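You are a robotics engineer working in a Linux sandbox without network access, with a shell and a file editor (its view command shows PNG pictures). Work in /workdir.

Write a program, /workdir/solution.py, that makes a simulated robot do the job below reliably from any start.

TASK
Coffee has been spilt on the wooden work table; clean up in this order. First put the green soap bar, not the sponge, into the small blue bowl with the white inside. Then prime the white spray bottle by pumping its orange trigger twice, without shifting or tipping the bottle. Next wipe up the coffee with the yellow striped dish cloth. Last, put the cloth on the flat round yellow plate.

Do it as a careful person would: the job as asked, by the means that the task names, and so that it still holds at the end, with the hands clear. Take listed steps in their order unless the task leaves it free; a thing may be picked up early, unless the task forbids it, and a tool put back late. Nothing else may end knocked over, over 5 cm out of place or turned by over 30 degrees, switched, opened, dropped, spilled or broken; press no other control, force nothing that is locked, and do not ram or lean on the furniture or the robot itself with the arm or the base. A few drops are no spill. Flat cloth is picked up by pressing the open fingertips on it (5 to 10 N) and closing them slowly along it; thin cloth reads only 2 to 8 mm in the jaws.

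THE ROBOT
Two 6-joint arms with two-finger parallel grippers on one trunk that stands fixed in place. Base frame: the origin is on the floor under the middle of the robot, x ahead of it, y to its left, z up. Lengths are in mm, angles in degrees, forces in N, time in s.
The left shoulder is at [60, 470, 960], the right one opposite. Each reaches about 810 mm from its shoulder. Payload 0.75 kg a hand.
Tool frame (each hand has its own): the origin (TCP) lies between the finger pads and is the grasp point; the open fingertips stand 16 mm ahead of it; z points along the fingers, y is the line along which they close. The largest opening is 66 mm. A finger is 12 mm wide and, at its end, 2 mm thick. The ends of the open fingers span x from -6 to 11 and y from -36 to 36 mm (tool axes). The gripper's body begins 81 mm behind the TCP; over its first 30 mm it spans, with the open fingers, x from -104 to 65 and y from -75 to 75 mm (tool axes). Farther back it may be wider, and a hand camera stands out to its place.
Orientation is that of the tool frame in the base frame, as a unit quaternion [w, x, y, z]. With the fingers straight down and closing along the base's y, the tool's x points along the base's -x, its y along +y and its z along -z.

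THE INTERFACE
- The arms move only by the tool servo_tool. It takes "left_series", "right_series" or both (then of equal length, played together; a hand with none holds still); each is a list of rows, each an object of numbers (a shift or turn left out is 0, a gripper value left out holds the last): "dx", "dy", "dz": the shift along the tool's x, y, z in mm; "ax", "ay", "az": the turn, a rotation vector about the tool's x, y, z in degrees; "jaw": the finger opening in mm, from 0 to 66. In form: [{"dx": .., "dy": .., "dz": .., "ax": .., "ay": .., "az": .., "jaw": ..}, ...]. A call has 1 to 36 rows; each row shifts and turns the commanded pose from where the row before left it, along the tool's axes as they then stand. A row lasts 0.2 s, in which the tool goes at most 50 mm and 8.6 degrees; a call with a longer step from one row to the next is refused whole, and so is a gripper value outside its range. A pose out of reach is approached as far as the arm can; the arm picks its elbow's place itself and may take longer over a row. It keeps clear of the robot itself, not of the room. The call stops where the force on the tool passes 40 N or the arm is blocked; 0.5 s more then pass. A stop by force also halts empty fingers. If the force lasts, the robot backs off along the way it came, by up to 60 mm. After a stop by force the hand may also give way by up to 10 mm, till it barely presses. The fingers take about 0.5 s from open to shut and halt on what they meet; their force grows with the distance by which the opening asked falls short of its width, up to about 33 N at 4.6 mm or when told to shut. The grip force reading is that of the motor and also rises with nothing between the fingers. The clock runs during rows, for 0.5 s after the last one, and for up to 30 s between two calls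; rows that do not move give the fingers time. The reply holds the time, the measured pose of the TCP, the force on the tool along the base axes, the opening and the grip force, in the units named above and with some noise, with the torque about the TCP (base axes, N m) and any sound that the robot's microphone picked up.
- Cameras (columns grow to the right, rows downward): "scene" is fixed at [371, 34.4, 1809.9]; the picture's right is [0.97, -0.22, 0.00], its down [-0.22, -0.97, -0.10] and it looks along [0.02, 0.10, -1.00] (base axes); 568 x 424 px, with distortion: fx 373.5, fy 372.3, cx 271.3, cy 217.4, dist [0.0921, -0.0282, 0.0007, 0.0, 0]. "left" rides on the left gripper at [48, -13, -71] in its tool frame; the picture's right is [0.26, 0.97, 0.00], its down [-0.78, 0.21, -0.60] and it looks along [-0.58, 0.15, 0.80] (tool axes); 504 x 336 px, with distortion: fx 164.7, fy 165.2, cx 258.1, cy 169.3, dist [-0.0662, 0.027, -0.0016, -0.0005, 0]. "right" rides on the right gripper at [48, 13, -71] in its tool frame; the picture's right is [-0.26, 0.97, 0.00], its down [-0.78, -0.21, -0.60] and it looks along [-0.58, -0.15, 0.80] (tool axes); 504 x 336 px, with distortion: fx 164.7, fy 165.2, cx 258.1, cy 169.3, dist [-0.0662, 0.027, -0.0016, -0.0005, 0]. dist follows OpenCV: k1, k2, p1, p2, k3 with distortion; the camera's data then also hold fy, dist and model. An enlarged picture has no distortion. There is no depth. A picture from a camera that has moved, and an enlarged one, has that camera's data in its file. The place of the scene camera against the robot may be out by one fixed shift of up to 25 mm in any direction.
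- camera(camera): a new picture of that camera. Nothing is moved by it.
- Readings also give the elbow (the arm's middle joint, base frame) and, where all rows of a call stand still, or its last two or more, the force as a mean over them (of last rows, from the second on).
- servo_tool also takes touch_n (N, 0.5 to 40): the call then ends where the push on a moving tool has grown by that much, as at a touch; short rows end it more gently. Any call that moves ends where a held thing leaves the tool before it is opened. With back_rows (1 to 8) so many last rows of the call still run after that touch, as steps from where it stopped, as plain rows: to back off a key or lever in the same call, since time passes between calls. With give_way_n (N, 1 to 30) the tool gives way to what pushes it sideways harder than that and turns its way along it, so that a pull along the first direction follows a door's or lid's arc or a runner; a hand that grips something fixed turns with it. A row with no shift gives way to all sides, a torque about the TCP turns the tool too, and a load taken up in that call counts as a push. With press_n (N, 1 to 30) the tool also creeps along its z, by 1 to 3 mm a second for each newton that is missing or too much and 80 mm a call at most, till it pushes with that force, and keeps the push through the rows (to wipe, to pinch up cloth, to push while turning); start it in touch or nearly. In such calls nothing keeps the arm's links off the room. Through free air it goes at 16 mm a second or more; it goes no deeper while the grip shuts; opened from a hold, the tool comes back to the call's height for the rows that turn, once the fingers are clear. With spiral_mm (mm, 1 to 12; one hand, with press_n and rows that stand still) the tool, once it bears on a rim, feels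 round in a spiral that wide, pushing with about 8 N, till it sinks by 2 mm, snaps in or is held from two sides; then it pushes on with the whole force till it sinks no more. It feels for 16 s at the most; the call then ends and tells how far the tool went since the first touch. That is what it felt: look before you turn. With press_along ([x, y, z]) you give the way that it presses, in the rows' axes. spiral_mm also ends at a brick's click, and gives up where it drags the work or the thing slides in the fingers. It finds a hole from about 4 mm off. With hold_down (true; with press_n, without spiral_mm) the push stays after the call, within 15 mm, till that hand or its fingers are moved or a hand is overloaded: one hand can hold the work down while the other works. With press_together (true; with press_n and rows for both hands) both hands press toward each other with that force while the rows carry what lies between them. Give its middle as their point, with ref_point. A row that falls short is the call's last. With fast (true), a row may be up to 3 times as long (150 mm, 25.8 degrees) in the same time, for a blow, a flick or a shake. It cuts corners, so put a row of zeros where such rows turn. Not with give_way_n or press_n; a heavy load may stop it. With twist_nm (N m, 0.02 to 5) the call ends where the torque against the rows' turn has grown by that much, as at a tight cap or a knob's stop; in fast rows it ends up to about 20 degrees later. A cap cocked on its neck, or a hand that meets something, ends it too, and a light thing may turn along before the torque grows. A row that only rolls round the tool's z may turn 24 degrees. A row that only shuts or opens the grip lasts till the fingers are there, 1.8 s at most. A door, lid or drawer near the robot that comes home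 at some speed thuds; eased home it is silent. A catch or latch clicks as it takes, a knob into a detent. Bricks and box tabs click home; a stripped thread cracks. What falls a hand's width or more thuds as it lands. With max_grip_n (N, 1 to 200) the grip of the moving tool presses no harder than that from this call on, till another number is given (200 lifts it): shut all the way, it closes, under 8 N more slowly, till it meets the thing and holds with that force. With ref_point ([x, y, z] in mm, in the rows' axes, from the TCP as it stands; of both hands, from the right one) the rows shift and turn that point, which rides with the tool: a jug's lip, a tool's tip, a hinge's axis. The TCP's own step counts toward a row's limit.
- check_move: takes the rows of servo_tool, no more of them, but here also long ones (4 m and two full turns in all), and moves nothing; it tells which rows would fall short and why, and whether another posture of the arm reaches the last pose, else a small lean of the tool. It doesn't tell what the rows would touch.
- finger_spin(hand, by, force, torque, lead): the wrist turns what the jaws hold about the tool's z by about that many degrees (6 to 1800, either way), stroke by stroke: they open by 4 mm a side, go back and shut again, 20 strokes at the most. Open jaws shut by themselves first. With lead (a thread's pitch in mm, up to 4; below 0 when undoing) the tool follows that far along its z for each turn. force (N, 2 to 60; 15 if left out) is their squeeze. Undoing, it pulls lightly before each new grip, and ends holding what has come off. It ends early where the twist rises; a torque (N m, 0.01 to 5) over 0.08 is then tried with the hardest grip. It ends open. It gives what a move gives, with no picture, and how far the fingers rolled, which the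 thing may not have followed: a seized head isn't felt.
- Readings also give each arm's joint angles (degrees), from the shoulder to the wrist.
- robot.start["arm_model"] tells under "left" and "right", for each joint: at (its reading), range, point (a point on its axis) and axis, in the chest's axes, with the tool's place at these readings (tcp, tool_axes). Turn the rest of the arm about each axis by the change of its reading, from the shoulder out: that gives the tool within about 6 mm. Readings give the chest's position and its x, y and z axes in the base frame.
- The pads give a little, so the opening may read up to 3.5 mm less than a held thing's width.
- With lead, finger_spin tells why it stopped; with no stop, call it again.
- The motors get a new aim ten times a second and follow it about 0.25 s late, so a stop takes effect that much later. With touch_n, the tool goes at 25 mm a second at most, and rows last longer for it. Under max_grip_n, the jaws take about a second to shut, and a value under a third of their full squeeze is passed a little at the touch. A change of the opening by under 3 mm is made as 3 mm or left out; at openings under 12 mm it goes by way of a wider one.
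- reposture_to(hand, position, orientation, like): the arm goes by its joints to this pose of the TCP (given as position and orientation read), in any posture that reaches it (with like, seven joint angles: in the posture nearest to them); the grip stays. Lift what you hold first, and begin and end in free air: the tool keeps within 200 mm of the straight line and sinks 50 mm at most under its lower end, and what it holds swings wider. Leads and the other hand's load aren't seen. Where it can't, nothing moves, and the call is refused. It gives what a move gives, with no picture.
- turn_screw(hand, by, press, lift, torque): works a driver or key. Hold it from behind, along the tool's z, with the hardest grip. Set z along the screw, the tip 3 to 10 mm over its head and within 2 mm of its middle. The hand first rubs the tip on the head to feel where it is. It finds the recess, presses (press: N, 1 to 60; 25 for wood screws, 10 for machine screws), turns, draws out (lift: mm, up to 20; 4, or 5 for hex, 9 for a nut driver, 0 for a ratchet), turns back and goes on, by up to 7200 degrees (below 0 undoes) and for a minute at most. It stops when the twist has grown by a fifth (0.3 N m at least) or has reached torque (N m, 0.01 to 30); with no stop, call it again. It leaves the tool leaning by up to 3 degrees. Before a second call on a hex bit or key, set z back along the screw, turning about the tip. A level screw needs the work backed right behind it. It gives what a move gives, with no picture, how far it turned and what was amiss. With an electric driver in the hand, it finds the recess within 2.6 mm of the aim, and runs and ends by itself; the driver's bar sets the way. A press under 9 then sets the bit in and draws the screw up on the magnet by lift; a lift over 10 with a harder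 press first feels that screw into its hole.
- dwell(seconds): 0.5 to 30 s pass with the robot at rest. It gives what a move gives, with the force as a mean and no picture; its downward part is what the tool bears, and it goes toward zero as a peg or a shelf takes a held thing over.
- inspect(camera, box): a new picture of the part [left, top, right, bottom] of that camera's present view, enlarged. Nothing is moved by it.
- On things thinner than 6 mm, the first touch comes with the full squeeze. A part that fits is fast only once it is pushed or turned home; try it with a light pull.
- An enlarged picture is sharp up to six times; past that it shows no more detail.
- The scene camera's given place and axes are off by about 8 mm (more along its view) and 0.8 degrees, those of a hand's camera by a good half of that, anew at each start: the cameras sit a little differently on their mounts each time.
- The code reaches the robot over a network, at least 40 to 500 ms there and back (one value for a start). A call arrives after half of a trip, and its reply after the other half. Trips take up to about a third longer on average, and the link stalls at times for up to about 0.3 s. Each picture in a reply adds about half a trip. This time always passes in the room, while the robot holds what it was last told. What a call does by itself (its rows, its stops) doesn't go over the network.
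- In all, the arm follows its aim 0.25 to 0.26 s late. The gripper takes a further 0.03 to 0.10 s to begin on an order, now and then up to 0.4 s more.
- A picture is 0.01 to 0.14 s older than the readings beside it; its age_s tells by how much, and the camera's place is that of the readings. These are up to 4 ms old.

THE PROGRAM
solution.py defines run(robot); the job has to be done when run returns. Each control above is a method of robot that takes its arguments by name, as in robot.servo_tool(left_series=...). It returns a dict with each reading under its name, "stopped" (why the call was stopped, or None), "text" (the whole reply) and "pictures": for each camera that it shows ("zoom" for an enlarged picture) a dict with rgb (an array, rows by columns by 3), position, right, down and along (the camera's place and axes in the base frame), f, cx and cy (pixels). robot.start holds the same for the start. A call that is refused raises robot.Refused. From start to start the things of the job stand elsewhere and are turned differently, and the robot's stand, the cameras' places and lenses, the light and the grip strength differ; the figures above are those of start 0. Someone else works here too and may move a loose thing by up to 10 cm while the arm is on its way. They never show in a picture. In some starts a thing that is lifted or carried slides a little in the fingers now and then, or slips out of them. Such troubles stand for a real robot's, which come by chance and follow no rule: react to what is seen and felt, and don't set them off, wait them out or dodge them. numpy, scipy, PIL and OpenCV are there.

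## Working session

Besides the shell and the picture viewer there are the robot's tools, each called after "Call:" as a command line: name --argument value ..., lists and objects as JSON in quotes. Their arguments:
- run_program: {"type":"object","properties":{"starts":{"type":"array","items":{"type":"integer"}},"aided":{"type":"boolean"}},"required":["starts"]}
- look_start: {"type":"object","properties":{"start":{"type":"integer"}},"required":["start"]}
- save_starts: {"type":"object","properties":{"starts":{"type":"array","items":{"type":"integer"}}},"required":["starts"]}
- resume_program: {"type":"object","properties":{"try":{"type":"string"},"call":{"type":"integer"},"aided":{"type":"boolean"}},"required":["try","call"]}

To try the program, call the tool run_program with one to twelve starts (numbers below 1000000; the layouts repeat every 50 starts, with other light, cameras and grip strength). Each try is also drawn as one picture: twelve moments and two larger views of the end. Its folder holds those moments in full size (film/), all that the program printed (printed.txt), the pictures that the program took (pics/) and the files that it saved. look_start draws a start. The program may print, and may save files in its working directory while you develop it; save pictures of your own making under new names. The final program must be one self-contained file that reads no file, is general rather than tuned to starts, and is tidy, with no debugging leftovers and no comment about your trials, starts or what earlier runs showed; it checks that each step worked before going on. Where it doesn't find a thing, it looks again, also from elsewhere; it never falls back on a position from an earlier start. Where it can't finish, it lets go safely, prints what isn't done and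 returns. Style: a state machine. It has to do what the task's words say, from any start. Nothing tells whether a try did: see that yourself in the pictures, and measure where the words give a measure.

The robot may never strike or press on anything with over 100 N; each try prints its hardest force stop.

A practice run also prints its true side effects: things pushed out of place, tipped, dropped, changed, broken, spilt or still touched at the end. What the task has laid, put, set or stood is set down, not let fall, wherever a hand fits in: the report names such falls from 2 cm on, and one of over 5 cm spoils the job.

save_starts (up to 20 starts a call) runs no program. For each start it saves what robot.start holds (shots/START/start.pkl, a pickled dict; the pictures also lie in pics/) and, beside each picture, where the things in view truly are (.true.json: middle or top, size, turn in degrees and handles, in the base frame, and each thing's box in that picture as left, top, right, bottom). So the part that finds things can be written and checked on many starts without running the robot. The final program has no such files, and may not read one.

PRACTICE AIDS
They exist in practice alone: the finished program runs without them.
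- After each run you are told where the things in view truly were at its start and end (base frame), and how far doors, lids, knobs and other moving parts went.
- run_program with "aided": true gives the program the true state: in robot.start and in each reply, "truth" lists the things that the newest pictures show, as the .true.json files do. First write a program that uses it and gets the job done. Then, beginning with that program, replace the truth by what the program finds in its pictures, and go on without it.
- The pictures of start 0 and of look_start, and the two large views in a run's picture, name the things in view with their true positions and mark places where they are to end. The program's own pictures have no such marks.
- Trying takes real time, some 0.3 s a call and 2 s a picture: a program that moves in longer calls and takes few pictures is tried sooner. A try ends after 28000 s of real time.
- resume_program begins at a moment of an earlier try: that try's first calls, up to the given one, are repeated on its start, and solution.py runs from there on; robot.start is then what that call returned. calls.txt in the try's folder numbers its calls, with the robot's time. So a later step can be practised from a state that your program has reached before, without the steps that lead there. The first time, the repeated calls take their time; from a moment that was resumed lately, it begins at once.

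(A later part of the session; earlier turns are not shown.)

View /workdir/dev/v.png

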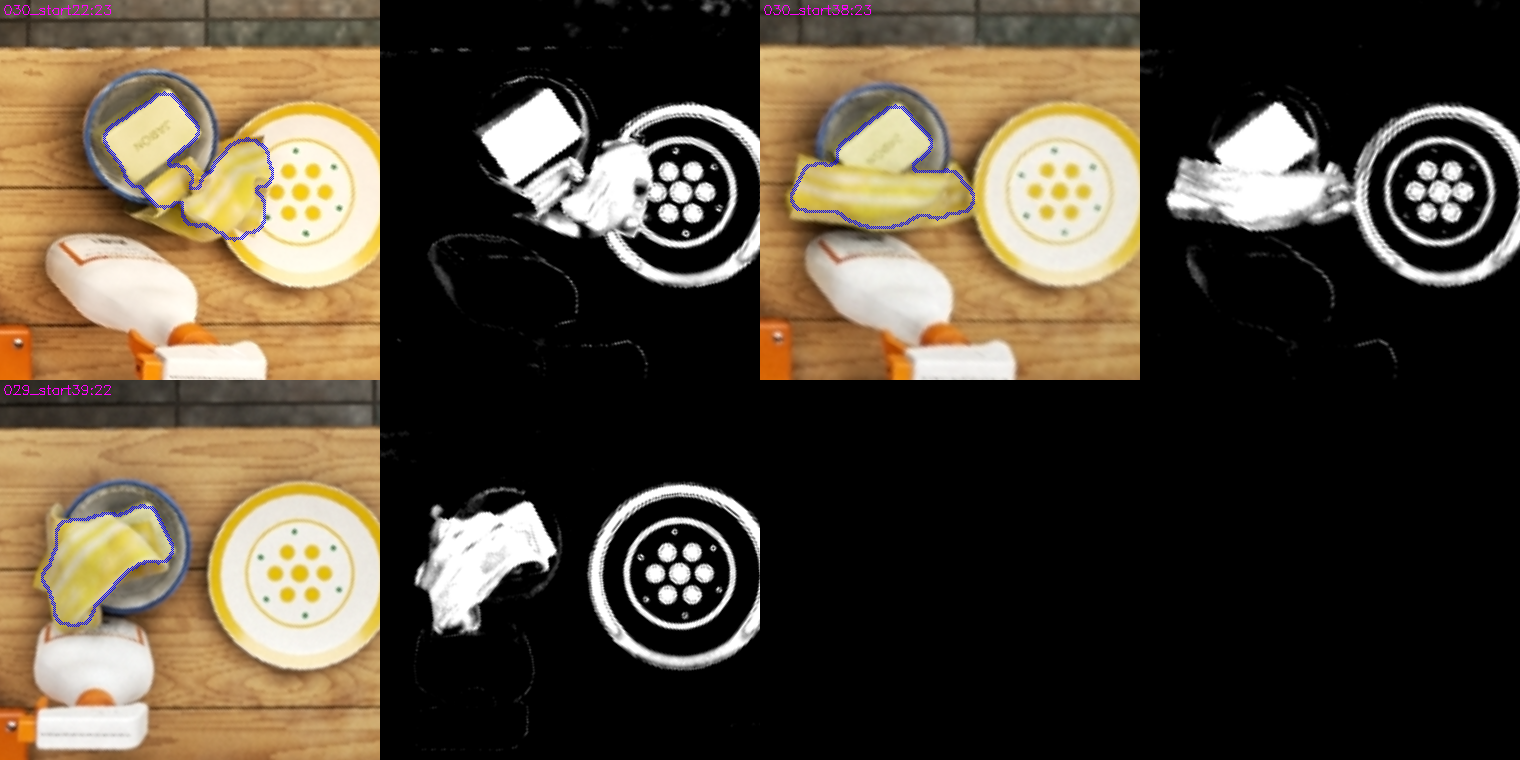

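Call:
run_program --starts '[51,54,59,82,83,87,62,78,55,58,61,65]' --aided true

```text
start 51: the program ran to its end; ended at 320 s after 201 calls; force stops 0; side effects: none; picture: runs/031_start51/film.png
truly, at the start (base frame, mm): olive oil soap bar middle [570.0, 370.0, 884.0], turned -90.0 degrees; grater bowl top [484.0, 167.0, 867.0], turned 94.0 degrees; spray bottle trigger middle [640.0, 131.0, 1085.0], turned to -0.0 degrees (shut 0.0, open 20.0); dish cloth middle [560.0, -117.0, 862.0], its own corners [[448.0, -67.0, 861.0], [449.0, -68.0, 863.0], [664.0, -63.0, 863.0], [666.0, -61.0, 861.0]], 54% lying open; side plate middle [570.0, 370.0, 869.0], turned -90.0 degrees; small blue bowl middle [484.0, 167.0, 891.0], turned 94.0 degrees; spray bottle middle [640.0, 167.0, 995.0], turned 90.0 degrees; almond middle [515.0, 583.0, 875.0], turned 95.0 degrees; almond middle [547.0, 566.0, 875.0], turned 64.0 degrees
truly, at the end (base frame, mm): olive oil soap bar middle [484.0, 167.0, 907.0], turned -49.0 degrees; grater bowl top [484.0, 167.0, 867.0], turned 95.0 degrees; spray bottle trigger middle [640.0, 128.0, 1085.0], turned to -0.0 degrees (shut 0.0, open 20.0); dish cloth middle [560.0, -117.0, 862.0], its own corners [[448.0, -67.0, 861.0], [449.0, -68.0, 863.0], [664.0, -63.0, 863.0], [666.0, -61.0, 861.0]], 54% lying open; side plate middle [570.0, 370.0, 869.0], turned -90.0 degrees; small blue bowl middle [484.0, 167.0, 891.0], turned 95.0 degrees; tomato jar middle [536.0, -389.0, 902.0], turned -87.0 degrees
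truly, parts that move: spray bottle trigger turns from 0 (shut) to 20 (open) degrees: -0 at the start, -0 to 20 on the way, -0 at the end; almond cracker lever turns from -75 (shut) to 3 (open) degrees: -75 at the start, -75 to -75 on the way, -75 at the end; work table middle drawer slides from 0 (shut) to 340 (open) mm: 0 at the start, 0 to 0 on the way, 0 at the end; work table right drawer slides from 0 (shut) to 340 (open) mm: 0 at the start, 0 to 0 on the way, 0 at the end; citrus press ram slides from 0 (shut) to 75 (open) mm: -0 at the start, -0 to -0 on the way, -0 at the end
Not done: wiping up the coffee; putting the cloth on the plate

start 54: the program ran to its end; ended at 205 s after 121 calls; force stops 0; side effects: olive oil soap bar was let fall 3 cm into its place; picture: runs/031_start54/film.png
truly, at the start (base frame, mm): olive oil soap bar middle [570.0, 320.0, 884.0], turned -90.0 degrees; grater bowl top [478.0, 98.0, 867.0], turned 179.0 degrees; spray bottle trigger middle [640.0, 81.0, 1085.0], turned to -0.0 degrees (shut 0.0, open 20.0); dish cloth middle [560.0, -167.0, 862.0], its own corners [[448.0, -117.0, 861.0], [449.0, -118.0, 863.0], [664.0, -113.0, 863.0], [666.0, -111.0, 861.0]], 54% lying open; side plate middle [570.0, 320.0, 869.0], turned -90.0 degrees; green olive middle [523.0, 750.0, 876.0], turned 32.0 degrees; green olive middle [543.0, 723.0, 876.0], turned -25.0 degrees; small blue bowl middle [478.0, 98.0, 891.0], turned 179.0 degrees; green olive middle [551.0, 763.0, 876.0], turned 83.0 degrees; green olive middle [564.0, 739.0, 876.0], turned -47.0 degrees; olive dish middle [560.0, 750.0, 875.0], turned 90.0 degrees; green olive middle [567.0, 786.0, 876.0], turned -61.0 degrees; almond middle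 [540.0, 593.0, 875.0], turned -145.0 degrees; almond middle [522.0, 562.0, 875.0], turned -21.0 degrees; green olive middle [590.0, 743.0, 876.0], turned 70.0 degrees; green olive middle [592.0, 770.0, 876.0], turned 102.0 degrees
truly, at the end (base frame, mm): olive oil soap bar middle [472.0, 105.0, 906.0], turned -60.0 degrees; spray bottle trigger middle [638.0, 82.0, 1085.0], turned to -0.0 degrees (shut 0.0, open 20.0); dish cloth middle [532.0, 316.0, 885.0], its own corners [[512.0, 308.0, 871.0], [517.0, 304.0, 872.0], [482.0, 348.0, 880.0], [514.0, 322.0, 871.0]], 18% lying open; side plate middle [570.0, 320.0, 869.0], turned -90.0 degrees; small blue bowl middle [478.0, 98.0, 891.0], turned 179.0 degrees
truly, parts that move: spray bottle trigger turns from 0 (shut) to 20 (open) degrees: -0 at the start, -0 to 20 on the way, -0 at the end; almond cracker lever turns from -75 (shut) to 3 (open) degrees: -75 at the start, -75 to -75 on the way, -75 at the end; work table right drawer slides from 0 (shut) to 340 (open) mm: 0 at the start, 0 to 0 on the way, 0 at the end; citrus press ram slides from 0 (shut) to 75 (open) mm: -0 at the start, -0 to -0 on the way, -0 at the end
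put_soap: stopped in row 13 (left hand): the held thing left the tool; the commanded pose is now the measured one
All done.

start 59: the program ran to its end; ended at 259 s after 160 calls; force stops 0; side effects: none; picture: runs/031_start59/film.png
truly, at the start (base frame, mm): olive oil soap bar middle [520.0, 270.0, 884.0], turned -90.0 degrees; grater bowl top [441.0, 77.0, 867.0], turned -104.0 degrees; spray bottle trigger middle [590.0, 31.0, 1085.0], turned to -0.0 degrees (shut 0.0, open 20.0); dish cloth middle [510.0, -217.0, 862.0], its own corners [[398.0, -167.0, 861.0], [399.0, -168.0, 863.0], [614.0, -163.0, 863.0], [616.0, -161.0, 861.0]], 54% lying open; side plate middle [520.0, 270.0, 869.0], turned -90.0 degrees; green olive middle [474.0, 700.0, 876.0], turned 32.0 degrees; green olive middle [493.0, 673.0, 876.0], turned -25.0 degrees; green olive middle [501.0, 713.0, 876.0], turned 83.0 degrees; green olive middle [517.0, 736.0, 876.0], turned -61.0 degrees; green olive middle [514.0, 689.0, 876.0], turned -47.0 degrees; olive dish middle [510.0, 700.0, 875.0], turned 90.0 degrees; small blue bowl middle [441.0, 77.0, 891.0], turned -104.0 degrees; green olive middle [540.0, 693.0, 876.0], turned 70.0 degrees; green olive middle [542.0, 720.0, 876.0], turned 102.0 degrees; bean beaker middle [490.0, 920.0, 903.0], turned 90.0 degrees; almond middle [490.0, 543.0, 875.0], turned -145.0 degrees
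truly, at the end (base frame, mm): olive oil soap bar middle [443.0, 72.0, 908.0], turned -61.0 degrees; spray bottle trigger middle [588.0, 31.0, 1085.0], turned to -0.0 degrees (shut 0.0, open 20.0); dish cloth middle [512.0, 278.0, 882.0], its own corners [[488.0, 238.0, 869.0], [495.0, 205.0, 875.0], [432.0, 288.0, 884.0], [485.0, 335.0, 877.0]], 28% lying open; side plate middle [520.0, 270.0, 869.0], turned -90.0 degrees; small blue bowl middle [442.0, 72.0, 891.0], turned -98.0 degrees; almond middle [465.0, 483.0, 875.0], turned 95.0 degrees; almond middle [497.0, 466.0, 875.0], turned 64.0 degrees; almond middle [472.0, 512.0, 875.0], turned -21.0 degrees; almond middle [530.0, 467.0, 875.0], turned 74.0 degrees; almond dish middle [510.0, 500.0, 877.0], turned 90.0 degrees; almond middle [509.0, 509.0, 875.0], turned -54.0 degrees
truly, parts that move: spray bottle trigger turns from 0 (shut) to 20 (open) degrees: -0 at the start, -0 to 20 on the way, -0 at the end; work table right drawer slides from 0 (shut) to 340 (open) mm: 0 at the start, 0 to 0 on the way, 0 at the end; almond cracker lever turns from -75 (shut) to 3 (open) degrees: -75 at the start, -75 to -75 on the way, -75 at the end; citrus press ram slides from 0 (shut) to 75 (open) mm: -0 at the start, -0 to -0 on the way, -0 at the end; citrus press lever turns from 0 (shut) to 100 (open) degrees: -0 at the start, -0 to -0 on the way, -0 at the end
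take_cloth: the cloth is not in the fingers
All done.

start 82: the program ran to its end; ended at 230 s after 129 calls; force stops 0; side effects: none; picture: runs/031_start82/film.png
truly, at the start (base frame, mm): olive oil soap bar middle [570.0, 270.0, 884.0], turned -90.0 degrees; grater bowl top [479.0, 58.0, 867.0], turned -7.0 degrees; spray bottle trigger middle [640.0, 31.0, 1085.0], turned to -0.0 degrees (shut 0.0, open 20.0); dish cloth middle [560.0, -217.0, 862.0], its own corners [[448.0, -167.0, 861.0], [449.0, -168.0, 863.0], [664.0, -163.0, 863.0], [666.0, -162.0, 861.0]], 54% lying open; side plate middle [570.0, 270.0, 869.0], turned -90.0 degrees; green olive middle [524.0, 700.0, 876.0], turned 32.0 degrees; green olive middle [543.0, 673.0, 876.0], turned -25.0 degrees; green olive middle [551.0, 713.0, 876.0], turned 83.0 degrees; green olive middle [567.0, 736.0, 876.0], turned -61.0 degrees; green olive middle [564.0, 689.0, 876.0], turned -47.0 degrees; olive dish middle [560.0, 700.0, 875.0], turned 90.0 degrees; small blue bowl middle [479.0, 58.0, 891.0], turned -7.0 degrees; green olive middle [590.0, 693.0, 876.0], turned 70.0 degrees; green olive middle [592.0, 720.0, 876.0], turned 102.0 degrees; bean beaker middle [540.0, 920.0, 903.0], turned 90.0 degrees; almond middle [540.0, 543.0, 875.0], turned -145.0 degrees
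truly, at the end (base frame, mm): olive oil soap bar middle [473.0, 58.0, 908.0], turned -62.0 degrees; spray bottle trigger middle [639.0, 31.0, 1085.0], turned to -0.0 degrees (shut 0.0, open 20.0); dish cloth middle [590.0, 297.0, 884.0], its own corners [[576.0, 328.0, 872.0], [588.0, 236.0, 869.0], [531.0, 303.0, 871.0], [521.0, 312.0, 874.0]], 23% lying open; side plate middle [570.0, 270.0, 869.0], turned -90.0 degrees; small blue bowl middle [472.0, 62.0, 891.0], turned -8.0 degrees
truly, parts that move: spray bottle trigger turns from 0 (shut) to 20 (open) degrees: -0 at the start, -0 to 20 on the way, -0 at the end; work table right drawer slides from 0 (shut) to 340 (open) mm: 0 at the start, 0 to 0 on the way, 0 at the end; almond cracker lever turns from -75 (shut) to 3 (open) degrees: -75 at the start, -75 to -75 on the way, -75 at the end; citrus press ram slides from 0 (shut) to 75 (open) mm: -0 at the start, -0 to -0 on the way, -0 at the end; citrus press lever turns from 0 (shut) to 100 (open) degrees: -0 at the start, -0 to -0 on the way, -0 at the end; work table middle drawer slides from 0 (shut) to 340 (open) mm: 0 at the start, 0 to 0 on the way, 0 at the end
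All done.

start 83: the program ran to its end; ended at 321 s after 186 calls; force stops 0; side effects: none; picture: runs/031_start83/film.png
truly, at the start (base frame, mm): olive oil soap bar middle [570.0, 370.0, 884.0], turned -90.0 degrees; grater bowl top [487.0, 193.0, 867.0], turned -5.0 degrees; spray bottle trigger middle [640.0, 131.0, 1085.0], turned to -0.0 degrees (shut 0.0, open 20.0); dish cloth middle [560.0, -117.0, 862.0], its own corners [[448.0, -67.0, 861.0], [449.0, -68.0, 863.0], [664.0, -63.0, 863.0], [666.0, -61.0, 861.0]], 54% lying open; side plate middle [570.0, 370.0, 869.0], turned -90.0 degrees; small blue bowl middle [487.0, 193.0, 891.0], turned -5.0 degrees; almond middle [522.0, 612.0, 875.0], turned -21.0 degrees; almond middle [515.0, 583.0, 875.0], turned 95.0 degrees; green olive middle [523.0, 800.0, 876.0], turned 32.0 degrees; almond middle [540.0, 643.0, 875.0], turned -145.0 degrees; green olive middle [543.0, 773.0, 876.0], turned -25.0 degrees; spray bottle middle [640.0, 167.0, 995.0], turned 90.0 degrees; almond middle [559.0, 609.0, 875.0], turned -54.0 degrees; almond middle [547.0, 566.0, 875.0], turned 64.0 degrees; green olive middle [551.0, 813.0, 876.0], turned 83.0 degrees; almond dish middle [560.0, 600.0, 877.0], turned 90.0 degrees
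truly, at the end (base frame, mm): olive oil soap bar middle [491.0, 193.0, 908.0], turned -48.0 degrees; grater bowl top [491.0, 193.0, 867.0], turned -10.0 degrees; spray bottle trigger middle [637.0, 134.0, 1085.0], turned to -0.0 degrees (shut 0.0, open 20.0); dish cloth middle [558.0, 356.0, 880.0], its own corners [[513.0, 350.0, 872.0], [529.0, 284.0, 884.0], [510.0, 402.0, 877.0], [500.0, 392.0, 877.0]], 28% lying open; side plate middle [569.0, 370.0, 869.0], turned -90.0 degrees; small blue bowl middle [491.0, 193.0, 891.0], turned -10.0 degrees; tomato jar middle [536.0, -389.0, 902.0], turned -87.0 degrees
truly, parts that move: spray bottle trigger turns from 0 (shut) to 20 (open) degrees: -0 at the start, -0 to 20 on the way, -0 at the end; almond cracker lever turns from -75 (shut) to 3 (open) degrees: -75 at the start, -75 to -75 on the way, -75 at the end; work table right drawer slides from 0 (shut) to 340 (open) mm: 0 at the start, 0 to 0 on the way, 0 at the end; citrus press ram slides from 0 (shut) to 75 (open) mm: -0 at the start, -0 to -0 on the way, -0 at the end; citrus press lever turns from 0 (shut) to 100 (open) degrees: -0 at the start, -0 to -0 on the way, -0 at the end; clock pendulum turns from -14 (shut) to 14 (open) degrees: 0 at the start, 0 to 0 on the way, 0 at the end
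take_soap: stopped in row 5 (left hand): the held thing left the tool; the commanded pose is now the measured one
put_soap: stopped in row 5 (left hand): the held thing left the tool; the commanded pose is now the measured one
All done.

start 87: the program ran to its end; ended at 214 s after 134 calls; force stops 0; side effects: none; picture: runs/031_start87/film.png
truly, at the start (base frame, mm): olive oil soap bar middle [570.0, 370.0, 884.0], turned -90.0 degrees; grater bowl top [490.0, 162.0, 867.0], turned 3.0 degrees; spray bottle trigger middle [640.0, 131.0, 1085.0], turned to -0.0 degrees (shut 0.0, open 20.0); dish cloth middle [560.0, -117.0, 862.0], its own corners [[448.0, -67.0, 861.0], [449.0, -68.0, 863.0], [664.0, -63.0, 863.0], [666.0, -62.0, 861.0]], 54% lying open; side plate middle [570.0, 370.0, 869.0], turned -90.0 degrees; small blue bowl middle [490.0, 162.0, 891.0], turned 3.0 degrees; almond middle [522.0, 612.0, 875.0], turned -21.0 degrees; almond middle [515.0, 583.0, 875.0], turned 95.0 degrees; green olive middle [524.0, 800.0, 876.0], turned 32.0 degrees; almond middle [540.0, 643.0, 875.0], turned -145.0 degrees; spray bottle middle [640.0, 167.0, 995.0], turned 90.0 degrees; green olive middle [543.0, 773.0, 876.0], turned -25.0 degrees; almond middle [559.0, 609.0, 875.0], turned -54.0 degrees; green olive middle [551.0, 813.0, 876.0], turned 83.0 degrees; almond middle [547.0, 566.0, 875.0], turned 64.0 degrees; green olive middle [564.0, 789.0, 876.0], turned -47.0 degrees
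truly, at the end (base frame, mm): olive oil soap bar middle [491.0, 163.0, 914.0], turned -52.0 degrees; grater bowl top [491.0, 163.0, 867.0], turned 3.0 degrees; spray bottle trigger middle [639.0, 132.0, 1085.0], turned to -0.0 degrees (shut 0.0, open 20.0); dish cloth middle [566.0, 363.0, 881.0], its own corners [[554.0, 322.0, 869.0], [566.0, 317.0, 869.0], [516.0, 368.0, 869.0], [508.0, 390.0, 874.0]], 25% lying open; side plate middle [570.0, 370.0, 869.0], turned -90.0 degrees; small blue bowl middle [491.0, 163.0, 891.0], turned 3.0 degrees; tomato jar middle [536.0, -389.0, 902.0], turned -87.0 degrees
truly, parts that move: spray bottle trigger turns from 0 (shut) to 20 (open) degrees: -0 at the start, -0 to 20 on the way, -0 at the end; work table right drawer slides from 0 (shut) to 340 (open) mm: 0 at the start, 0 to 0 on the way, 0 at the end; almond cracker lever turns from -75 (shut) to 3 (open) degrees: -75 at the start, -75 to -75 on the way, -75 at the end; citrus press ram slides from 0 (shut) to 75 (open) mm: -0 at the start, -0 to -0 on the way, -0 at the end; citrus press lever turns from 0 (shut) to 100 (open) degrees: -0 at the start, -0 to -0 on the way, -0 at the end; clock pendulum turns from -14 (shut) to 14 (open) degrees: 0 at the start, 0 to 0 on the way, 0 at the end
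All done.

start 62: the program ran to its end; ended at 209 s after 137 calls; force stops 0; side effects: none; picture: runs/031_start62/film.png
truly, at the start (base frame, mm): olive oil soap bar middle [470.0, 270.0, 884.0], turned -90.0 degrees; grater bowl top [397.0, 47.0, 867.0], turned -180.0 degrees; spray bottle trigger middle [540.0, 31.0, 1085.0], turned to -0.0 degrees (shut 0.0, open 20.0); dish cloth middle [460.0, -217.0, 862.0], its own corners [[348.0, -167.0, 861.0], [349.0, -168.0, 863.0], [564.0, -163.0, 863.0], [566.0, -161.0, 861.0]], 54% lying open; side plate middle [470.0, 270.0, 869.0], turned -90.0 degrees; green olive middle [424.0, 700.0, 876.0], turned 32.0 degrees; green olive middle [451.0, 713.0, 876.0], turned 83.0 degrees; green olive middle [443.0, 673.0, 876.0], turned -25.0 degrees; green olive middle [467.0, 736.0, 876.0], turned -61.0 degrees; green olive middle [464.0, 689.0, 876.0], turned -47.0 degrees; olive dish middle [460.0, 700.0, 875.0], turned 90.0 degrees; green olive middle [492.0, 720.0, 876.0], turned 102.0 degrees; green olive middle [490.0, 693.0, 876.0], turned 70.0 degrees; bean beaker middle [440.0, 920.0, 903.0], turned 90.0 degrees; small blue bowl middle [397.0, 47.0, 891.0], turned -180.0 degrees; almond middle [422.0, 512.0, 875.0], turned -21.0 degrees
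truly, at the end (base frame, mm): olive oil soap bar middle [399.0, 44.0, 908.0], turned -66.0 degrees; spray bottle trigger middle [538.0, 30.0, 1085.0], turned to -0.0 degrees (shut 0.0, open 20.0); dish cloth middle [492.0, 262.0, 880.0], its own corners [[456.0, 245.0, 869.0], [470.0, 194.0, 879.0], [434.0, 308.0, 869.0], [444.0, 319.0, 869.0]], 27% lying open; side plate middle [470.0, 270.0, 869.0], turned -90.0 degrees; small blue bowl middle [398.0, 44.0, 891.0], turned -175.0 degrees; almond middle [447.0, 466.0, 875.0], turned 64.0 degrees; almond middle [480.0, 467.0, 875.0], turned 74.0 degrees; spray bottle middle [540.0, 67.0, 995.0], turned 88.0 degrees; almond dish middle [460.0, 500.0, 877.0], turned 90.0 degrees; almond middle [459.0, 509.0, 875.0], turned -54.0 degrees; almond middle [492.0, 516.0, 875.0], turned 12.0 degrees
truly, parts that move: spray bottle trigger turns from 0 (shut) to 20 (open) degrees: -0 at the start, -0 to 20 on the way, -0 at the end; almond cracker lever turns from -75 (shut) to 3 (open) degrees: -75 at the start, -75 to -75 on the way, -75 at the end; work table middle drawer slides from 0 (shut) to 340 (open) mm: 0 at the start, 0 to 0 on the way, 0 at the end; work table right drawer slides from 0 (shut) to 340 (open) mm: 0 at the start, 0 to 0 on the way, 0 at the end; citrus press ram slides from 0 (shut) to 75 (open) mm: -0 at the start, -0 to -0 on the way, -0 at the end; citrus press lever turns from 0 (shut) to 100 (open) degrees: -0 at the start, -0 to -0 on the way, -0 at the end
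All done.

start 78: the program ran to its end; ended at 212 s after 130 calls; force stops 0; side effects: none; picture: runs/031_start78/film.png
truly, at the start (base frame, mm): olive oil soap bar middle [470.0, 270.0, 884.0], turned -90.0 degrees; grater bowl top [387.0, 56.0, 867.0], turned 172.0 degrees; spray bottle trigger middle [540.0, 31.0, 1085.0], turned to -0.0 degrees (shut 0.0, open 20.0); dish cloth middle [460.0, -217.0, 862.0], its own corners [[348.0, -167.0, 861.0], [349.0, -168.0, 863.0], [564.0, -163.0, 863.0], [566.0, -161.0, 861.0]], 54% lying open; side plate middle [470.0, 270.0, 869.0], turned -90.0 degrees; small blue bowl middle [387.0, 56.0, 891.0], turned 172.0 degrees; spray bottle middle [540.0, 67.0, 995.0], turned 90.0 degrees; almond middle [415.0, 483.0, 875.0], turned 95.0 degrees; almond middle [422.0, 512.0, 875.0], turned -21.0 degrees; almond dish middle [460.0, 500.0, 877.0], turned 90.0 degrees; almond cracker lever middle [740.0, 242.0, 1104.0], turned to -75.0 degrees (shut -75.0, open 3.0); work table right drawer middle [540.0, 45.0, 731.0], slid to 0.0 (shut 0.0, open 340.0)
truly, at the end (base frame, mm): olive oil soap bar middle [389.0, 51.0, 913.0], turned -67.0 degrees; spray bottle trigger middle [547.0, 32.0, 1085.0], turned to -0.0 degrees (shut 0.0, open 20.0); dish cloth middle [487.0, 281.0, 881.0], its own corners [[456.0, 241.0, 869.0], [453.0, 212.0, 872.0], [472.0, 329.0, 873.0], [472.0, 317.0, 869.0]], 22% lying open; side plate middle [470.0, 270.0, 869.0], turned -90.0 degrees; small blue bowl middle [389.0, 51.0, 891.0], turned 177.0 degrees; spray bottle middle [545.0, 69.0, 995.0], turned 94.0 degrees; almond dish middle [460.0, 500.0, 877.0], turned 90.0 degrees; almond middle [459.0, 509.0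, 875.0], turned -54.0 degrees
truly, parts that move: spray bottle trigger turns from 0 (shut) to 20 (open) degrees: -0 at the start, -0 to 20 on the way, -0 at the end; almond cracker lever turns from -75 (shut) to 3 (open) degrees: -75 at the start, -75 to -75 on the way, -75 at the end; work table right drawer slides from 0 (shut) to 340 (open) mm: 0 at the start, 0 to 0 on the way, 0 at the end; citrus press ram slides from 0 (shut) to 75 (open) mm: -0 at the start, -0 to -0 on the way, -0 at the end; citrus press lever turns from 0 (shut) to 100 (open) degrees: -0 at the start, -0 to -0 on the way, -0 at the end
All done.

start 55: the program ran to its end; ended at 268 s after 130 calls; force stops 0; side effects: none; picture: runs/031_start55/film.png
truly, at the start (base frame, mm): olive oil soap bar middle [470.0, 270.0, 884.0], turned -90.0 degrees; grater bowl top [422.0, 89.0, 867.0], turned -9.0 degrees; spray bottle trigger middle [540.0, 31.0, 1085.0], turned to -0.0 degrees (shut 0.0, open 20.0); dish cloth middle [460.0, -217.0, 862.0], its own corners [[348.0, -167.0, 861.0], [349.0, -168.0, 863.0], [564.0, -163.0, 863.0], [566.0, -161.0, 861.0]], 54% lying open; side plate middle [470.0, 270.0, 869.0], turned -90.0 degrees; small blue bowl middle [422.0, 89.0, 891.0], turned -9.0 degrees; spray bottle middle [540.0, 67.0, 995.0], turned 90.0 degrees; work table right drawer middle [540.0, 45.0, 731.0], slid to 0.0 (shut 0.0, open 340.0); almond middle [447.0, 466.0, 875.0], turned 64.0 degrees; almond middle [415.0, 483.0, 875.0], turned 95.0 degrees
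truly, at the end (base frame, mm): olive oil soap bar middle [423.0, 88.0, 912.0], turned -63.0 degrees; spray bottle trigger middle [541.0, 32.0, 1085.0], turned to -0.0 degrees (shut 0.0, open 20.0); dish cloth middle [446.0, 276.0, 883.0], its own corners [[422.0, 256.0, 869.0], [434.0, 254.0, 871.0], [398.0, 335.0, 879.0], [442.0, 308.0, 869.0]], 23% lying open; side plate middle [470.0, 270.0, 869.0], turned -90.0 degrees; small blue bowl middle [422.0, 89.0, 891.0], turned -8.0 degrees; almond middle [447.0, 466.0, 875.0], turned 64.0 degrees; almond middle [480.0, 467.0, 875.0], turned 74.0 degrees; almond dish middle [460.0, 500.0, 877.0], turned 90.0 degrees; almond middle [459.0, 509.0, 875.0], turned -54.0 degrees; almond middle [440.0, 543.0, 875.0], turned -145.0 degrees; spray bottle middle [541.0, 69.0, 995.0], turned 89.0 degrees; almond middle [492.0, 516.0, 875.0], turned 12.0 degrees
truly, parts that move: spray bottle trigger turns from 0 (shut) to 20 (open) degrees: -0 at the start, -0 to 20 on the way, -0 at the end; work table right drawer slides from 0 (shut) to 340 (open) mm: 0 at the start, 0 to 0 on the way, 0 at the end; almond cracker lever turns from -75 (shut) to 3 (open) degrees: -75 at the start, -75 to -75 on the way, -75 at the end; citrus press ram slides from 0 (shut) to 75 (open) mm: -0 at the start, -0 to -0 on the way, -0 at the end; citrus press lever turns from 0 (shut) to 100 (open) degrees: -0 at the start, -0 to -0 on the way, -0 at the end
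All done.

start 58: the program ran to its end; ended at 227 s after 129 calls; force stops 0; side effects: none; picture: runs/031_start58/film.png
truly, at the start (base frame, mm): olive oil soap bar middle [470.0, 270.0, 884.0], turned -90.0 degrees; grater bowl top [409.0, 58.0, 867.0], turned -173.0 degrees; spray bottle trigger middle [540.0, 31.0, 1085.0], turned to -0.0 degrees (shut 0.0, open 20.0); dish cloth middle [460.0, -217.0, 862.0], its own corners [[348.0, -167.0, 861.0], [349.0, -168.0, 863.0], [564.0, -163.0, 863.0], [566.0, -161.0, 861.0]], 54% lying open; side plate middle [470.0, 270.0, 869.0], turned -90.0 degrees; small blue bowl middle [409.0, 58.0, 891.0], turned -173.0 degrees; spray bottle middle [540.0, 67.0, 995.0], turned 90.0 degrees; almond middle [415.0, 483.0, 875.0], turned 95.0 degrees; almond middle [422.0, 512.0, 875.0], turned -21.0 degrees; almond dish middle [460.0, 500.0, 877.0], turned 90.0 degrees; work table right drawer middle [540.0, 45.0, 731.0], slid to 0.0 (shut 0.0, open 340.0); almond middle [440.0, 543.0, 875.0], turned -145.0 degrees; almond cracker lever middle [740.0, 242.0, 1104.0], turned to -75.0 degrees (shut -75.0, open 3.0)
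truly, at the end (base frame, mm): olive oil soap bar middle [410.0, 52.0, 908.0], turned -66.0 degrees; spray bottle trigger middle [543.0, 30.0, 1085.0], turned to -0.0 degrees (shut 0.0, open 20.0); dish cloth middle [471.0, 272.0, 883.0], its own corners [[441.0, 246.0, 869.0], [435.0, 228.0, 871.0], [466.0, 318.0, 871.0], [464.0, 322.0, 869.0]], 22% lying open; side plate middle [470.0, 270.0, 869.0], turned -90.0 degrees; small blue bowl middle [410.0, 52.0, 891.0], turned -173.0 degrees; spray bottle middle [543.0, 67.0, 995.0], turned 91.0 degrees; almond dish middle [460.0, 500.0, 877.0], turned 90.0 degrees; almond middle [459.0, 509.0, 875.0], turned -54.0 degrees; almond middle [440.0, 543.0, 875.0], turned -145.0 degrees; almond middle [492.0, 516.0, 875.0], turned 12.0 degrees
truly, parts that move: spray bottle trigger turns from 0 (shut) to 20 (open) degrees: -0 at the start, -0 to 20 on the way, -0 at the end; work table right drawer slides from 0 (shut) to 340 (open) mm: 0 at the start, 0 to 0 on the way, 0 at the end; almond cracker lever turns from -75 (shut) to 3 (open) degrees: -75 at the start, -75 to -75 on the way, -75 at the end; work table middle drawer slides from 0 (shut) to 340 (open) mm: 0 at the start, 0 to 0 on the way, 0 at the end; citrus press ram slides from 0 (shut) to 75 (open) mm: -0 at the start, -0 to -0 on the way, -0 at the end; citrus press lever turns from 0 (shut) to 100 (open) degrees: -0 at the start, -0 to -0 on the way, -0 at the end
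All done.

start 61: the program ran to its end; ended at 246 s after 142 calls; force stops 0; side effects: none; picture: runs/031_start61/film.png
truly, at the start (base frame, mm): olive oil soap bar middle [470.0, 370.0, 884.0], turned -90.0 degrees; grater bowl top [416.0, 172.0, 867.0], turned -116.0 degrees; spray bottle trigger middle [540.0, 131.0, 1085.0], turned to -0.0 degrees (shut 0.0, open 20.0); dish cloth middle [460.0, -117.0, 862.0], its own corners [[348.0, -67.0, 861.0], [349.0, -68.0, 863.0], [564.0, -63.0, 863.0], [566.0, -61.0, 861.0]], 54% lying open; side plate middle [470.0, 370.0, 869.0], turned -90.0 degrees; small blue bowl middle [416.0, 172.0, 891.0], turned -116.0 degrees; spray bottle middle [540.0, 167.0, 995.0], turned 90.0 degrees; almond middle [447.0, 566.0, 875.0], turned 64.0 degrees; almond middle [415.0, 583.0, 875.0], turned 95.0 degrees; almond middle [480.0, 568.0, 875.0], turned 74.0 degrees; almond cracker lever middle [740.0, 342.0, 1104.0], turned to -75.0 degrees (shut -75.0, open 3.0); almond middle [422.0, 612.0, 875.0], turned -21.0 degrees
truly, at the end (base frame, mm): olive oil soap bar middle [416.0, 172.0, 914.0], turned -55.0 degrees; grater bowl top [416.0, 172.0, 867.0], turned -116.0 degrees; spray bottle trigger middle [541.0, 127.0, 1085.0], turned to -0.0 degrees (shut 0.0, open 20.0); dish cloth middle [448.0, 348.0, 882.0], its own corners [[426.0, 335.0, 870.0], [435.0, 315.0, 872.0], [384.0, 384.0, 883.0], [426.0, 396.0, 869.0]], 19% lying open; side plate middle [470.0, 370.0, 869.0], turned -90.0 degrees; small blue bowl middle [416.0, 172.0, 891.0], turned -116.0 degrees; tomato jar middle [436.0, -389.0, 902.0], turned -87.0 degrees; spray bottle middle [542.0, 164.0, 995.0], turned 88.0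 degrees; almond middle [415.0, 583.0, 875.0], turned 95.0 degrees; almond middle [447.0, 566.0, 875.0], turned 64.0 degrees
truly, parts that move: spray bottle trigger turns from 0 (shut) to 20 (open) degrees: -0 at the start, -0 to 20 on the way, -0 at the end; almond cracker lever turns from -75 (shut) to 3 (open) degrees: -75 at the start, -75 to -75 on the way, -75 at the end; work table right drawer slides from 0 (shut) to 340 (open) mm: 0 at the start, 0 to 0 on the way, 0 at the end; citrus press ram slides from 0 (shut) to 75 (open) mm: -0 at the start, -0 to -0 on the way, -0 at the end; citrus press lever turns from 0 (shut) to 100 (open) degrees: -0 at the start, -0 to -0 on the way, -0 at the end; clock pendulum turns from -14 (shut) to 14 (open) degrees: 0 at the start, 0 to 0 on the way, 0 at the end
All done.

start 65: the program ran to its end; ended at 214 s after 132 calls; force stops 0; side effects: none; picture: runs/031_start65/film.png
truly, at the start (base frame, mm): olive oil soap bar middle [470.0, 370.0, 884.0], turned -90.0 degrees; grater bowl top [413.0, 183.0, 867.0], turned -152.0 degrees; spray bottle trigger middle [540.0, 131.0, 1085.0], turned to -0.0 degrees (shut 0.0, open 20.0); dish cloth middle [460.0, -117.0, 862.0], its own corners [[348.0, -67.0, 861.0], [349.0, -68.0, 863.0], [564.0, -63.0, 863.0], [566.0, -61.0, 861.0]], 54% lying open; side plate middle [470.0, 370.0, 869.0], turned -90.0 degrees; small blue bowl middle [413.0, 183.0, 891.0], turned -152.0 degrees; spray bottle middle [540.0, 167.0, 995.0], turned 90.0 degrees; almond middle [447.0, 566.0, 875.0], turned 64.0 degrees; almond middle [415.0, 583.0, 875.0], turned 95.0 degrees; almond middle [480.0, 568.0, 875.0], turned 74.0 degrees; almond middle [422.0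, 612.0, 875.0], turned -21.0 degrees; almond cracker lever middle [740.0, 342.0, 1104.0], turned to -75.0 degrees (shut -75.0, open 3.0); almond dish middle [460.0, 600.0, 877.0], turned 90.0 degrees; almond middle [459.0, 609.0, 875.0], turned -54.0 degrees; work table right drawer middle [540.0, 145.0, 731.0], slid to 0.0 (shut 0.0, open 340.0)
truly, at the end (base frame, mm): olive oil soap bar middle [413.0, 183.0, 912.0], turned -54.0 degrees; grater bowl top [413.0, 183.0, 867.0], turned -153.0 degrees; spray bottle trigger middle [540.0, 131.0, 1085.0], turned to -0.0 degrees (shut 0.0, open 20.0); dish cloth middle [462.0, 368.0, 881.0], its own corners [[437.0, 330.0, 869.0], [448.0, 319.0, 873.0], [397.0, 408.0, 882.0], [448.0, 409.0, 870.0]], 24% lying open; side plate middle [470.0, 370.0, 869.0], turned -90.0 degrees; small blue bowl middle [413.0, 183.0, 891.0], turned -153.0 degrees; tomato jar middle [436.0, -389.0, 902.0], turned -87.0 degrees; spray bottle middle [540.0, 168.0, 995.0], turned 89.0 degrees; tomato jar middle [435.0, -517.0, 902.0], turned -110.0 degrees; almond middle [415.0, 583.0, 875.0], turned 95.0 degrees; almond middle [447.0, 566.0, 875.0], turned 64.0 degrees
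truly, parts that move: spray bottle trigger turns from 0 (shut) to 20 (open) degrees: -0 at the start, -0 to 20 on the way, -0 at the end; almond cracker lever turns from -75 (shut) to 3 (open) degrees: -75 at the start, -75 to -75 on the way, -75 at the end; work table right drawer slides from 0 (shut) to 340 (open) mm: 0 at the start, 0 to 0 on the way, 0 at the end; citrus press ram slides from 0 (shut) to 75 (open) mm: -0 at the start, -0 to -0 on the way, -0 at the end; citrus press lever turns from 0 (shut) to 100 (open) degrees: -0 at the start, -0 to -0 on the way, -0 at the end; clock pendulum turns from -14 (shut) to 14 (open) degrees: 0 at the start, 0 to 0 on the way, 0 at the end
All done.
```

```bash
cd /workdir && cat dev/tail.py; grep -v "truth\|bottle \[" runs/031_start51/log.txt | cut -c1-170 | sed -n 55,115p
```

```text
# ======== development logging
import pickle as _pickle, sys as _sys
np.set_printoptions(precision=1, suppress=True, linewidth=200)
_LOG = open('log.txt', 'w'); _VIEWS = []; _T = [0.0]
def _say(*a):
    print(f'{_T[0]:6.1f}', *a, file=_LOG, flush=True)
def _where():
    f = _sys._getframe(2); names = []
    while f and f.f_code.co_name not in ('run', '_run'):
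        if not f.f_code.co_name.startswith(('_', '<')) and f.f_code.co_name not in ('play', 'command'): names.append(f.f_code.co_name)
        f = f.f_back
    return '/'.join(names[::-1])
class _Robot:
    def __init__(s, robot): s.r = robot; s.start = robot.start; s.Refused = robot.Refused; s.last = robot.start; s.n = 0
    def __getattr__(s, name):
        def call(**kw):
            s.last = r = getattr(s.r, name)(**kw); s.n += 1
            if 't' in r: _T[0] = r['t']
            if r.get('truth') and name in ('camera', 'inspect'):
                _say('      truth', *[f"{t['name'][-10:]}={t.get('centre')}/{t.get('yaw','')}/{t.get('tilt','')}" for t in r['truth'] if t['name'] in ('olive oil soap bar', 'small blue bowl', 'spray bottle', 'dish cloth', 'side plate')])
            elif r.get('truth') and 'prime' in _where():
                _say('      bottle', *[f"{t.get('centre')}/{t.get('yaw','')}/{t.get('tilt','')} {t.get('now','')}" for t in r['truth'] if t['name'].startswith('spray bottle')])
            return r
        return call
_play = Arm.play
def _play2(s, rows, **kw):
    try: return _play(s, rows, **kw)
    finally:
        r = s.robot.last
        extra = [k + '=' + str(r[k])[:150] for k in r if k not in ('text', 'truth', 'pictures', 'stopped', 't', 'arm_model') and not k.startswith(('left_', 'right_', 'chest')) and 'joints allow' not in k and 'stops so far' not in k and 'stopped in' not in k]
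        _say(f"#{s.robot.n} {s.name[0]} {_where()} P={s.place} e={s.reading - s.aim} F={np.array(r[s.name + '_wrist_force']).round()} q={np.array(r[s.name + '_joint angles']).round().astype(int)[[0,1,3,4,5,6]]} j={s.opening}", ('STOP ' + r['stopped'][:200]) if r['stopped'] else '', *extra)
Arm.play = _play2
def _keep(v, tag):
    _VIEWS.append(dict(tag=tag, rgb=v.rgb, origin=v.origin, axes=v.axes, lens=v.lens, dist=v.distortion, white=v.white))
    _pickle.dump(_VIEWS[-1], open(f'view{len(_VIEWS) - 1:03d}.pkl', 'wb')); return len(_VIEWS) - 1
_look = Arm.look
def _look2(s, *a):
    old = s.shift; v = _look(s, *a)
    _say(f"   look v{_keep(v, _where())} {'NOFIX' if old is s.shift else ''} shift={s.shift} twist={spin_of(s.twist)} P={s.place} level={s.axes[2,1]*66:.1f} mount={s.mount[0]} {s.mount_fit:.2f} white={v.white}")
    return v
Arm.look = _look2
_view = Arm.view
def _view2(s):
    v = _view(s)
    if _sys._getframe(1).f_code.co_name != 'look': _say(f'   view v{_keep(v, _where())}')
    return v
Arm.view = _view2
def _wrap_view(name):
    old = getattr(Job, name)
    def new(s, *a):
        v = old(s, *a); _say(f'   {name} v{_keep(v, _where())}'); return v
    setattr(Job, name, new)
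_wrap_view('scene'); _wrap_view('close_up')
_fit = Shape.fit; _SC = []
def _fit2(s, *a):
    r = _fit(s, *a); _SC.append(round(float(r[1]), 2))
    if _sys._getframe(1).f_code.co_name[:5] not in ("find_", "<gene"): _say('   fit', r[0].place, r[0].yaw, _SC.pop())
    return r
Shape.fit = _fit2
def _wrap_find(name):
    old = globals()[name]
    def new(*a, **k):
        _SC.clear(); t = old(*a, **k)
        _say('   ' + name, None if t is None else (len(t) if t.ndim > 1 else f'{t} off {t - a[1]}') if isinstance(t, np.ndarray) else (f'{t.place} yaw {t.yaw:.0f}' if isinstance(t, Thing) else f'{t.place} n={len(t.points)} depth={t.depths.max():.0f}'), _SC[-2:] if len(_SC) < 9 else [max(_SC[:18])] + _SC[18:]); return t
    globals()[name] = new
for _n in [n for n in list(globals()) if n.startswith('find_') and n != 'find_round']: _wrap_find(_n)
_run = run
def run(robot):
    _run(_Robot(robot))
  59.8 #39 l prime/roll_over/travel/move P=[ 466.7  157.2 1110.4] e=[-3.1 -1.  -0.5] F=[-8. 12.  0.] q=[  60   13  104 -106   67   28] j=66.0 
  63.2 #40 l prime/move P=[ 500.3  158.9 1099.8] e=[-3.3 -1.1 -2. ] F=[-7. 10. -3.] q=[ 54  12  96 -85  52 -81] j=66.0 
  63.2    look v8  shift=[11.7 23.5 -1.6] twist=[ 2.9 -1.7 -2.6] P=[ 504.6  166.5 1095. ] level=-0.4 mount=[ 53.2 -15.7 -73.6] 0.93 white=[243. 243. 234.]
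  63.2    find_head [ 654.5  183.5 1067.5] yaw 273 [0.62]
  65.7 #42 l prime/move P=[ 560.4  163.6 1086.6] e=[-3.2 -0.1  0.5] F=[-13.  11.  -1.] q=[ 48  19  88 -87  47 -81] j=66.0 
  65.7    look v9  shift=[13.1 26.3 -1.9] twist=[ 2.7 -1.6 -2.9] P=[ 561.8  166.4 1086.3] level=1.0 mount=[ 53.2 -15.7 -73.6] 0.93 white=[239. 238. 230.]
  65.7    find_head [ 651.5  184.5 1068.3] yaw 273 [0.69]
  68.0 #44 l prime/trim P=[ 588.3  166.8 1080.7] e=[-1.6  0.7  1.2] F=[-14.  12.  -2.] q=[ 46  23  83 -88  44 -83] j=66.0 
  69.2 #45 l prime/trim P=[ 600.4  165.9 1074.3] e=[-3.4 -0.2 -0.2] F=[-14.  11.  -0.] q=[ 45  25  81 -88  43 -83] j=66.0 
  69.2    look v10  shift=[14.4 26.2 -0.9] twist=[ 2.7 -1.8 -2.8] P=[ 601.7  165.8 1075.3] level=-0.2 mount=[ 53.2 -15.7 -73.6] 0.93 white=[254. 254. 244.]
  69.2    find_head [ 650.8  183.3 1069.2] yaw 273 [0.71]
  71.3 #47 l prime/trim P=[ 610.3  166.5 1073.3] e=[-3.3  0.2 -1.3] F=[-13.  11.  -1.] q=[ 44  26  80 -87  43 -83] j=66.0 
  72.3 #48 l prime/trim P=[ 616.5  166.4 1073.5] e=[-3.7  0.1 -0.3] F=[-14.  12.  -2.] q=[ 44  27  78 -87  43 -84] j=66.0 
  72.3    look v11  shift=[14.2 26.6 -1.3] twist=[ 2.7 -1.7 -2.7] P=[ 616.3  166.8 1073.1] level=-0.1 mount=[ 53.2 -15.7 -73.6] 0.93 white=[231. 230. 220.]
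  72.3    find_head [ 650.2  183.7 1069.4] yaw 273 [0.68]
  74.5 #50 l prime/trim P=[ 621.9  167.9 1070.1] e=[-4.8  0.8 -1.1] F=[-16.  12.  -1.] q=[ 43  28  77 -87  42 -84] j=66.0 
  75.5 #51 l prime/trim P=[ 629.7  167.8 1069. ] e=[-3.9  1.1 -1.4] F=[-14.  12.   0.] q=[ 42  29  75 -86  41 -86] j=66.0 
  76.5 #52 l prime/trim P=[ 635.8  166.7 1066.4] e=[-3.7 -0.  -2.4] F=[-16.  12.   0.] q=[ 42  30  74 -86  41 -86] j=66.0 
  77.5 #53 l prime/trim P=[ 642.2  168.5 1068.1] e=[-2.8  0.3 -0.3] F=[-16.  12.  -1.] q=[ 41  31  73 -86  41 -86] j=66.0 
  78.5 #54 l prime/trim P=[ 644.7  167.1 1065.2] e=[-4.3 -1.   0.3] F=[-16.  11.  -2.] q=[ 41  32  72 -85  40 -87] j=66.0 
  80.5 #55 l prime/pump P=[ 647.3  173.6 1063.2] e=[-1.9 -2.  -3.1] F=[-14.  12.   0.] q=[ 41  32  71 -84  42 -92] j=46.2  heard=click
  82.9 #56 l prime/pump P=[ 647.1  166.2 1063.7] e=[-2.3 -1.7 -2.7] F=[-12.   8.  -2.] q=[ 41  32  71 -84  40 -88] j=65.6 
  85.0 #57 l prime/pump P=[ 648.6  173.9 1061.9] e=[-1.  -1.5 -5.9] F=[-12.  12.  -3.] q=[ 41  33  71 -83  42 -94] j=45.1  heard=click
  87.4 #58 l prime/pump P=[ 648.8  166.2 1062.3] e=[-1.1 -1.6 -5.6] F=[-5.  2. -1.] q=[ 41  33  70 -84  40 -88] j=65.6 
  88.4 #59 l prime/back_out/trim P=[ 647.5  166.1 1057.1] e=[-2.4 -1.7 -1.8] F=[-16.  11.  -2.] q=[ 41  33  69 -75  40 -95] j=65.6 
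  89.4 #60 l prime/back_out/trim P=[ 648.3  166.1 1049.1] e=[-2.9 -1.8  1. ] F=[-16.  14.  -2.] q=[  40   33   67  -68   40 -102] j=65.6 
  90.4 #61 l prime/back_out/trim P=[ 650.   174.4 1037.8] e=[-1.2 -2.6 -2.5] F=[ 1. -2.  1.] q=[  39   33   67  -64   40 -106] j=65.6 
  91.4 #62 l prime/back_out/trim P=[ 639.8  179.6 1020.9] e=[  2.5  -1.6 -22.9] F=[ 19. -15.  -1.] q=[  40   32   72  -66   40 -103] j=65.6 
  93.4 #63 l prime/back_out/move_by P=[ 595.6  176.3 1033.7] e=[  3.2  -2.8 -20.1] F=[ 18. -14.  -3.] q=[ 43  25  81 -69  42 -97] j=65.6 
  95.0 #64 l prime/back_out/move_by P=[ 503.4  172.2 1070.8] e=[  0.9  -2.6 -13. ] F=[ 14. -14.  -1.] q=[ 53  12  94 -70  50 -93] j=65.6 
  98.7 #65 l survey/park/roll_over/travel/move P=[ 475.7  171.2 1099.5] e=[-1.   0.5 -0.5] F=[-6. 13.  0.] q=[  59   15  104 -105   69   29] j=65.6 
 102.4 #66 l survey/park/travel/move P=[ 169.8  232.2 1015.5] e=[-0.2 -2.8 -4.5] F=[  3. -13.   4.] q=[ 72 -12 112  -3  83   5] j=65.6 
 102.4    scene v12
 102.4    find_plate [575. 387. 879.] yaw 0 [0.88]
 102.4    find_bowl [491. 180. 921.] yaw 0 [0.66]
 102.4    find_cloth [636.2 -93.3 868. ] n=1660 depth=35 []
 102.4    find_soap [496.  176.8 900. ] yaw 131 [0.25, 0.49]
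 108.0 #68 r take_cloth/travel/move P=[ 564.9 -140.5  965.4] e=[-1.9 -1.3 -0.7] F=[-16. -11.  -2.] q=[33 27 79  1 36 -1] j=66.0 
 108.0    look v13  shift=[14.3 13.8 -4.6] twist=[0.4 1.9 1.3] P=[ 579.2 -126.7  960.8] level=1.4 mount=[ 46.2  14.2 -65.7] 1.00 white=[244. 238. 225.]
 110.2 #70 r take_cloth/trim P=[ 594.3 -120.3  933.6] e=[-0.7  0.5  5.7] F=[0. 0. 4.] q=[33 31 78  1 30 -3] j=66.0 
 110.2    look v14  shift=[14.2 15.3 -4.9] twist=[0.3 2.  1.2] P=[ 594.2 -118.8  933.3] level=0.1 mount=[ 46.2  14.2 -65.7] 1.00 white=[255. 253. 238.]
 112.3 #72 r take_cloth/trim P=[ 603.7 -114.4  903.2] e=[-3.2 -0.5  1. ] F=[-16.  -9.   1.] q=[32 35 77  2 28 -3] j=66.0 
 112.3    look v15  shift=[14.2 15.5 -5.1] twist=[0.3 2.4 1.2] P=[ 603.7 -114.2  903. ] level=-0.0 mount=[ 46.2  14.2 -65.7] 1.00 white=[206. 196. 161.]
 114.1 #74 r take_cloth/trim P=[ 613.2 -108.5  899.1] e=[-2.6  0.3  1.6] F=[-18. -10.   2.] q=[32 37 74  2 28 -4] j=66.0 
 114.1    scene v16
 116.1 #76 r survey/park/move_by P=[ 588.4 -126.1  975.2] e=[ -0.9   0.1 -23.2] F=[ 6.  4. -6.] q=[32 27 75  2 38 -4] j=66.0 
 119.9 #77 r survey/park/travel/move P=[ 171.5 -232.9 1018.2] e=[ 1.5  2.1 -1.8] F=[ 6. 10.  2.] q=[ 66 -24 120   0  80   0] j=66.0 
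 119.9    scene v17
 119.9    find_plate [575. 387. 879.] yaw 0 [0.88]
 119.9    find_bowl [491. 180. 921.] yaw 0 [0.66]
 119.9    find_cloth [634.5 -95.2 868. ] n=1818 depth=38 []
 119.9    find_soap [496.2 176.8 900. ] yaw 130 [0.25, 0.48]
 125.6 #79 r take_cloth/travel/move P=[ 569.6 -135.4  976.2] e=[-6.  -1.3  0.8] F=[-16. -10.  -2.] q=[32 26 75  2 45 -3] j=66.0 
 125.6    look v18  shift=[14.8 12.9 -4.3] twist=[0.6 1.9 1.3] P=[ 570.2 -138.   977. ] level=0.6 mount=[ 46.2  14.2 -65.7] 1.00 white=[246. 241. 228.]
 128.0 #81 r take_cloth/trim P=[ 600.3 -119.7  934.3] e=[-3.7 -1.5  2. ] F=[-17. -10.  -0.] q=[32 35 68  2 43 -3] j=66.0 
 128.0    look v19  shift=[14.3 13.9 -4.6] twist=[0.6 1.9 1.3] P=[ 599.8 -118.7  934. ] level=0.1 mount=[ 46.2  14.2 -65.7] 1.00 white=[210. 199. 163.]
 130.1 #83 r take_cloth/trim P=[ 610.2 -112.4  911.6] e=[-2.5 -1.6  1.8] F=[-17. -10.   1.] q=[32 39 65  2 42 -3] j=66.0 
 130.1    look v20  shift=[14.8 13.3 -4.4] twist=[0.2 1.9 1.2] P=[ 610.7 -113.   911.8] level=0.4 mount=[ 46.2  14.2 -65.7] 1.00 white=[207. 196. 160.]
 132.0 #85 r take_cloth/trim P=[ 615.4 -108.4  902.8] e=[-1.4 -1.1  3. ] F=[-14.  -9.   1.] q=[33 41 64  0 41 -2] j=66.0 
 132.0    scene v21
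 134.0 #87 r survey/park/move_by P=[ 593.1 -122.4  972.3] e=[ -1.7  -0.9 -24.8] F=[ 2.  1. -8.] q=[33 33 64  0 52 -2] j=66.0 
```

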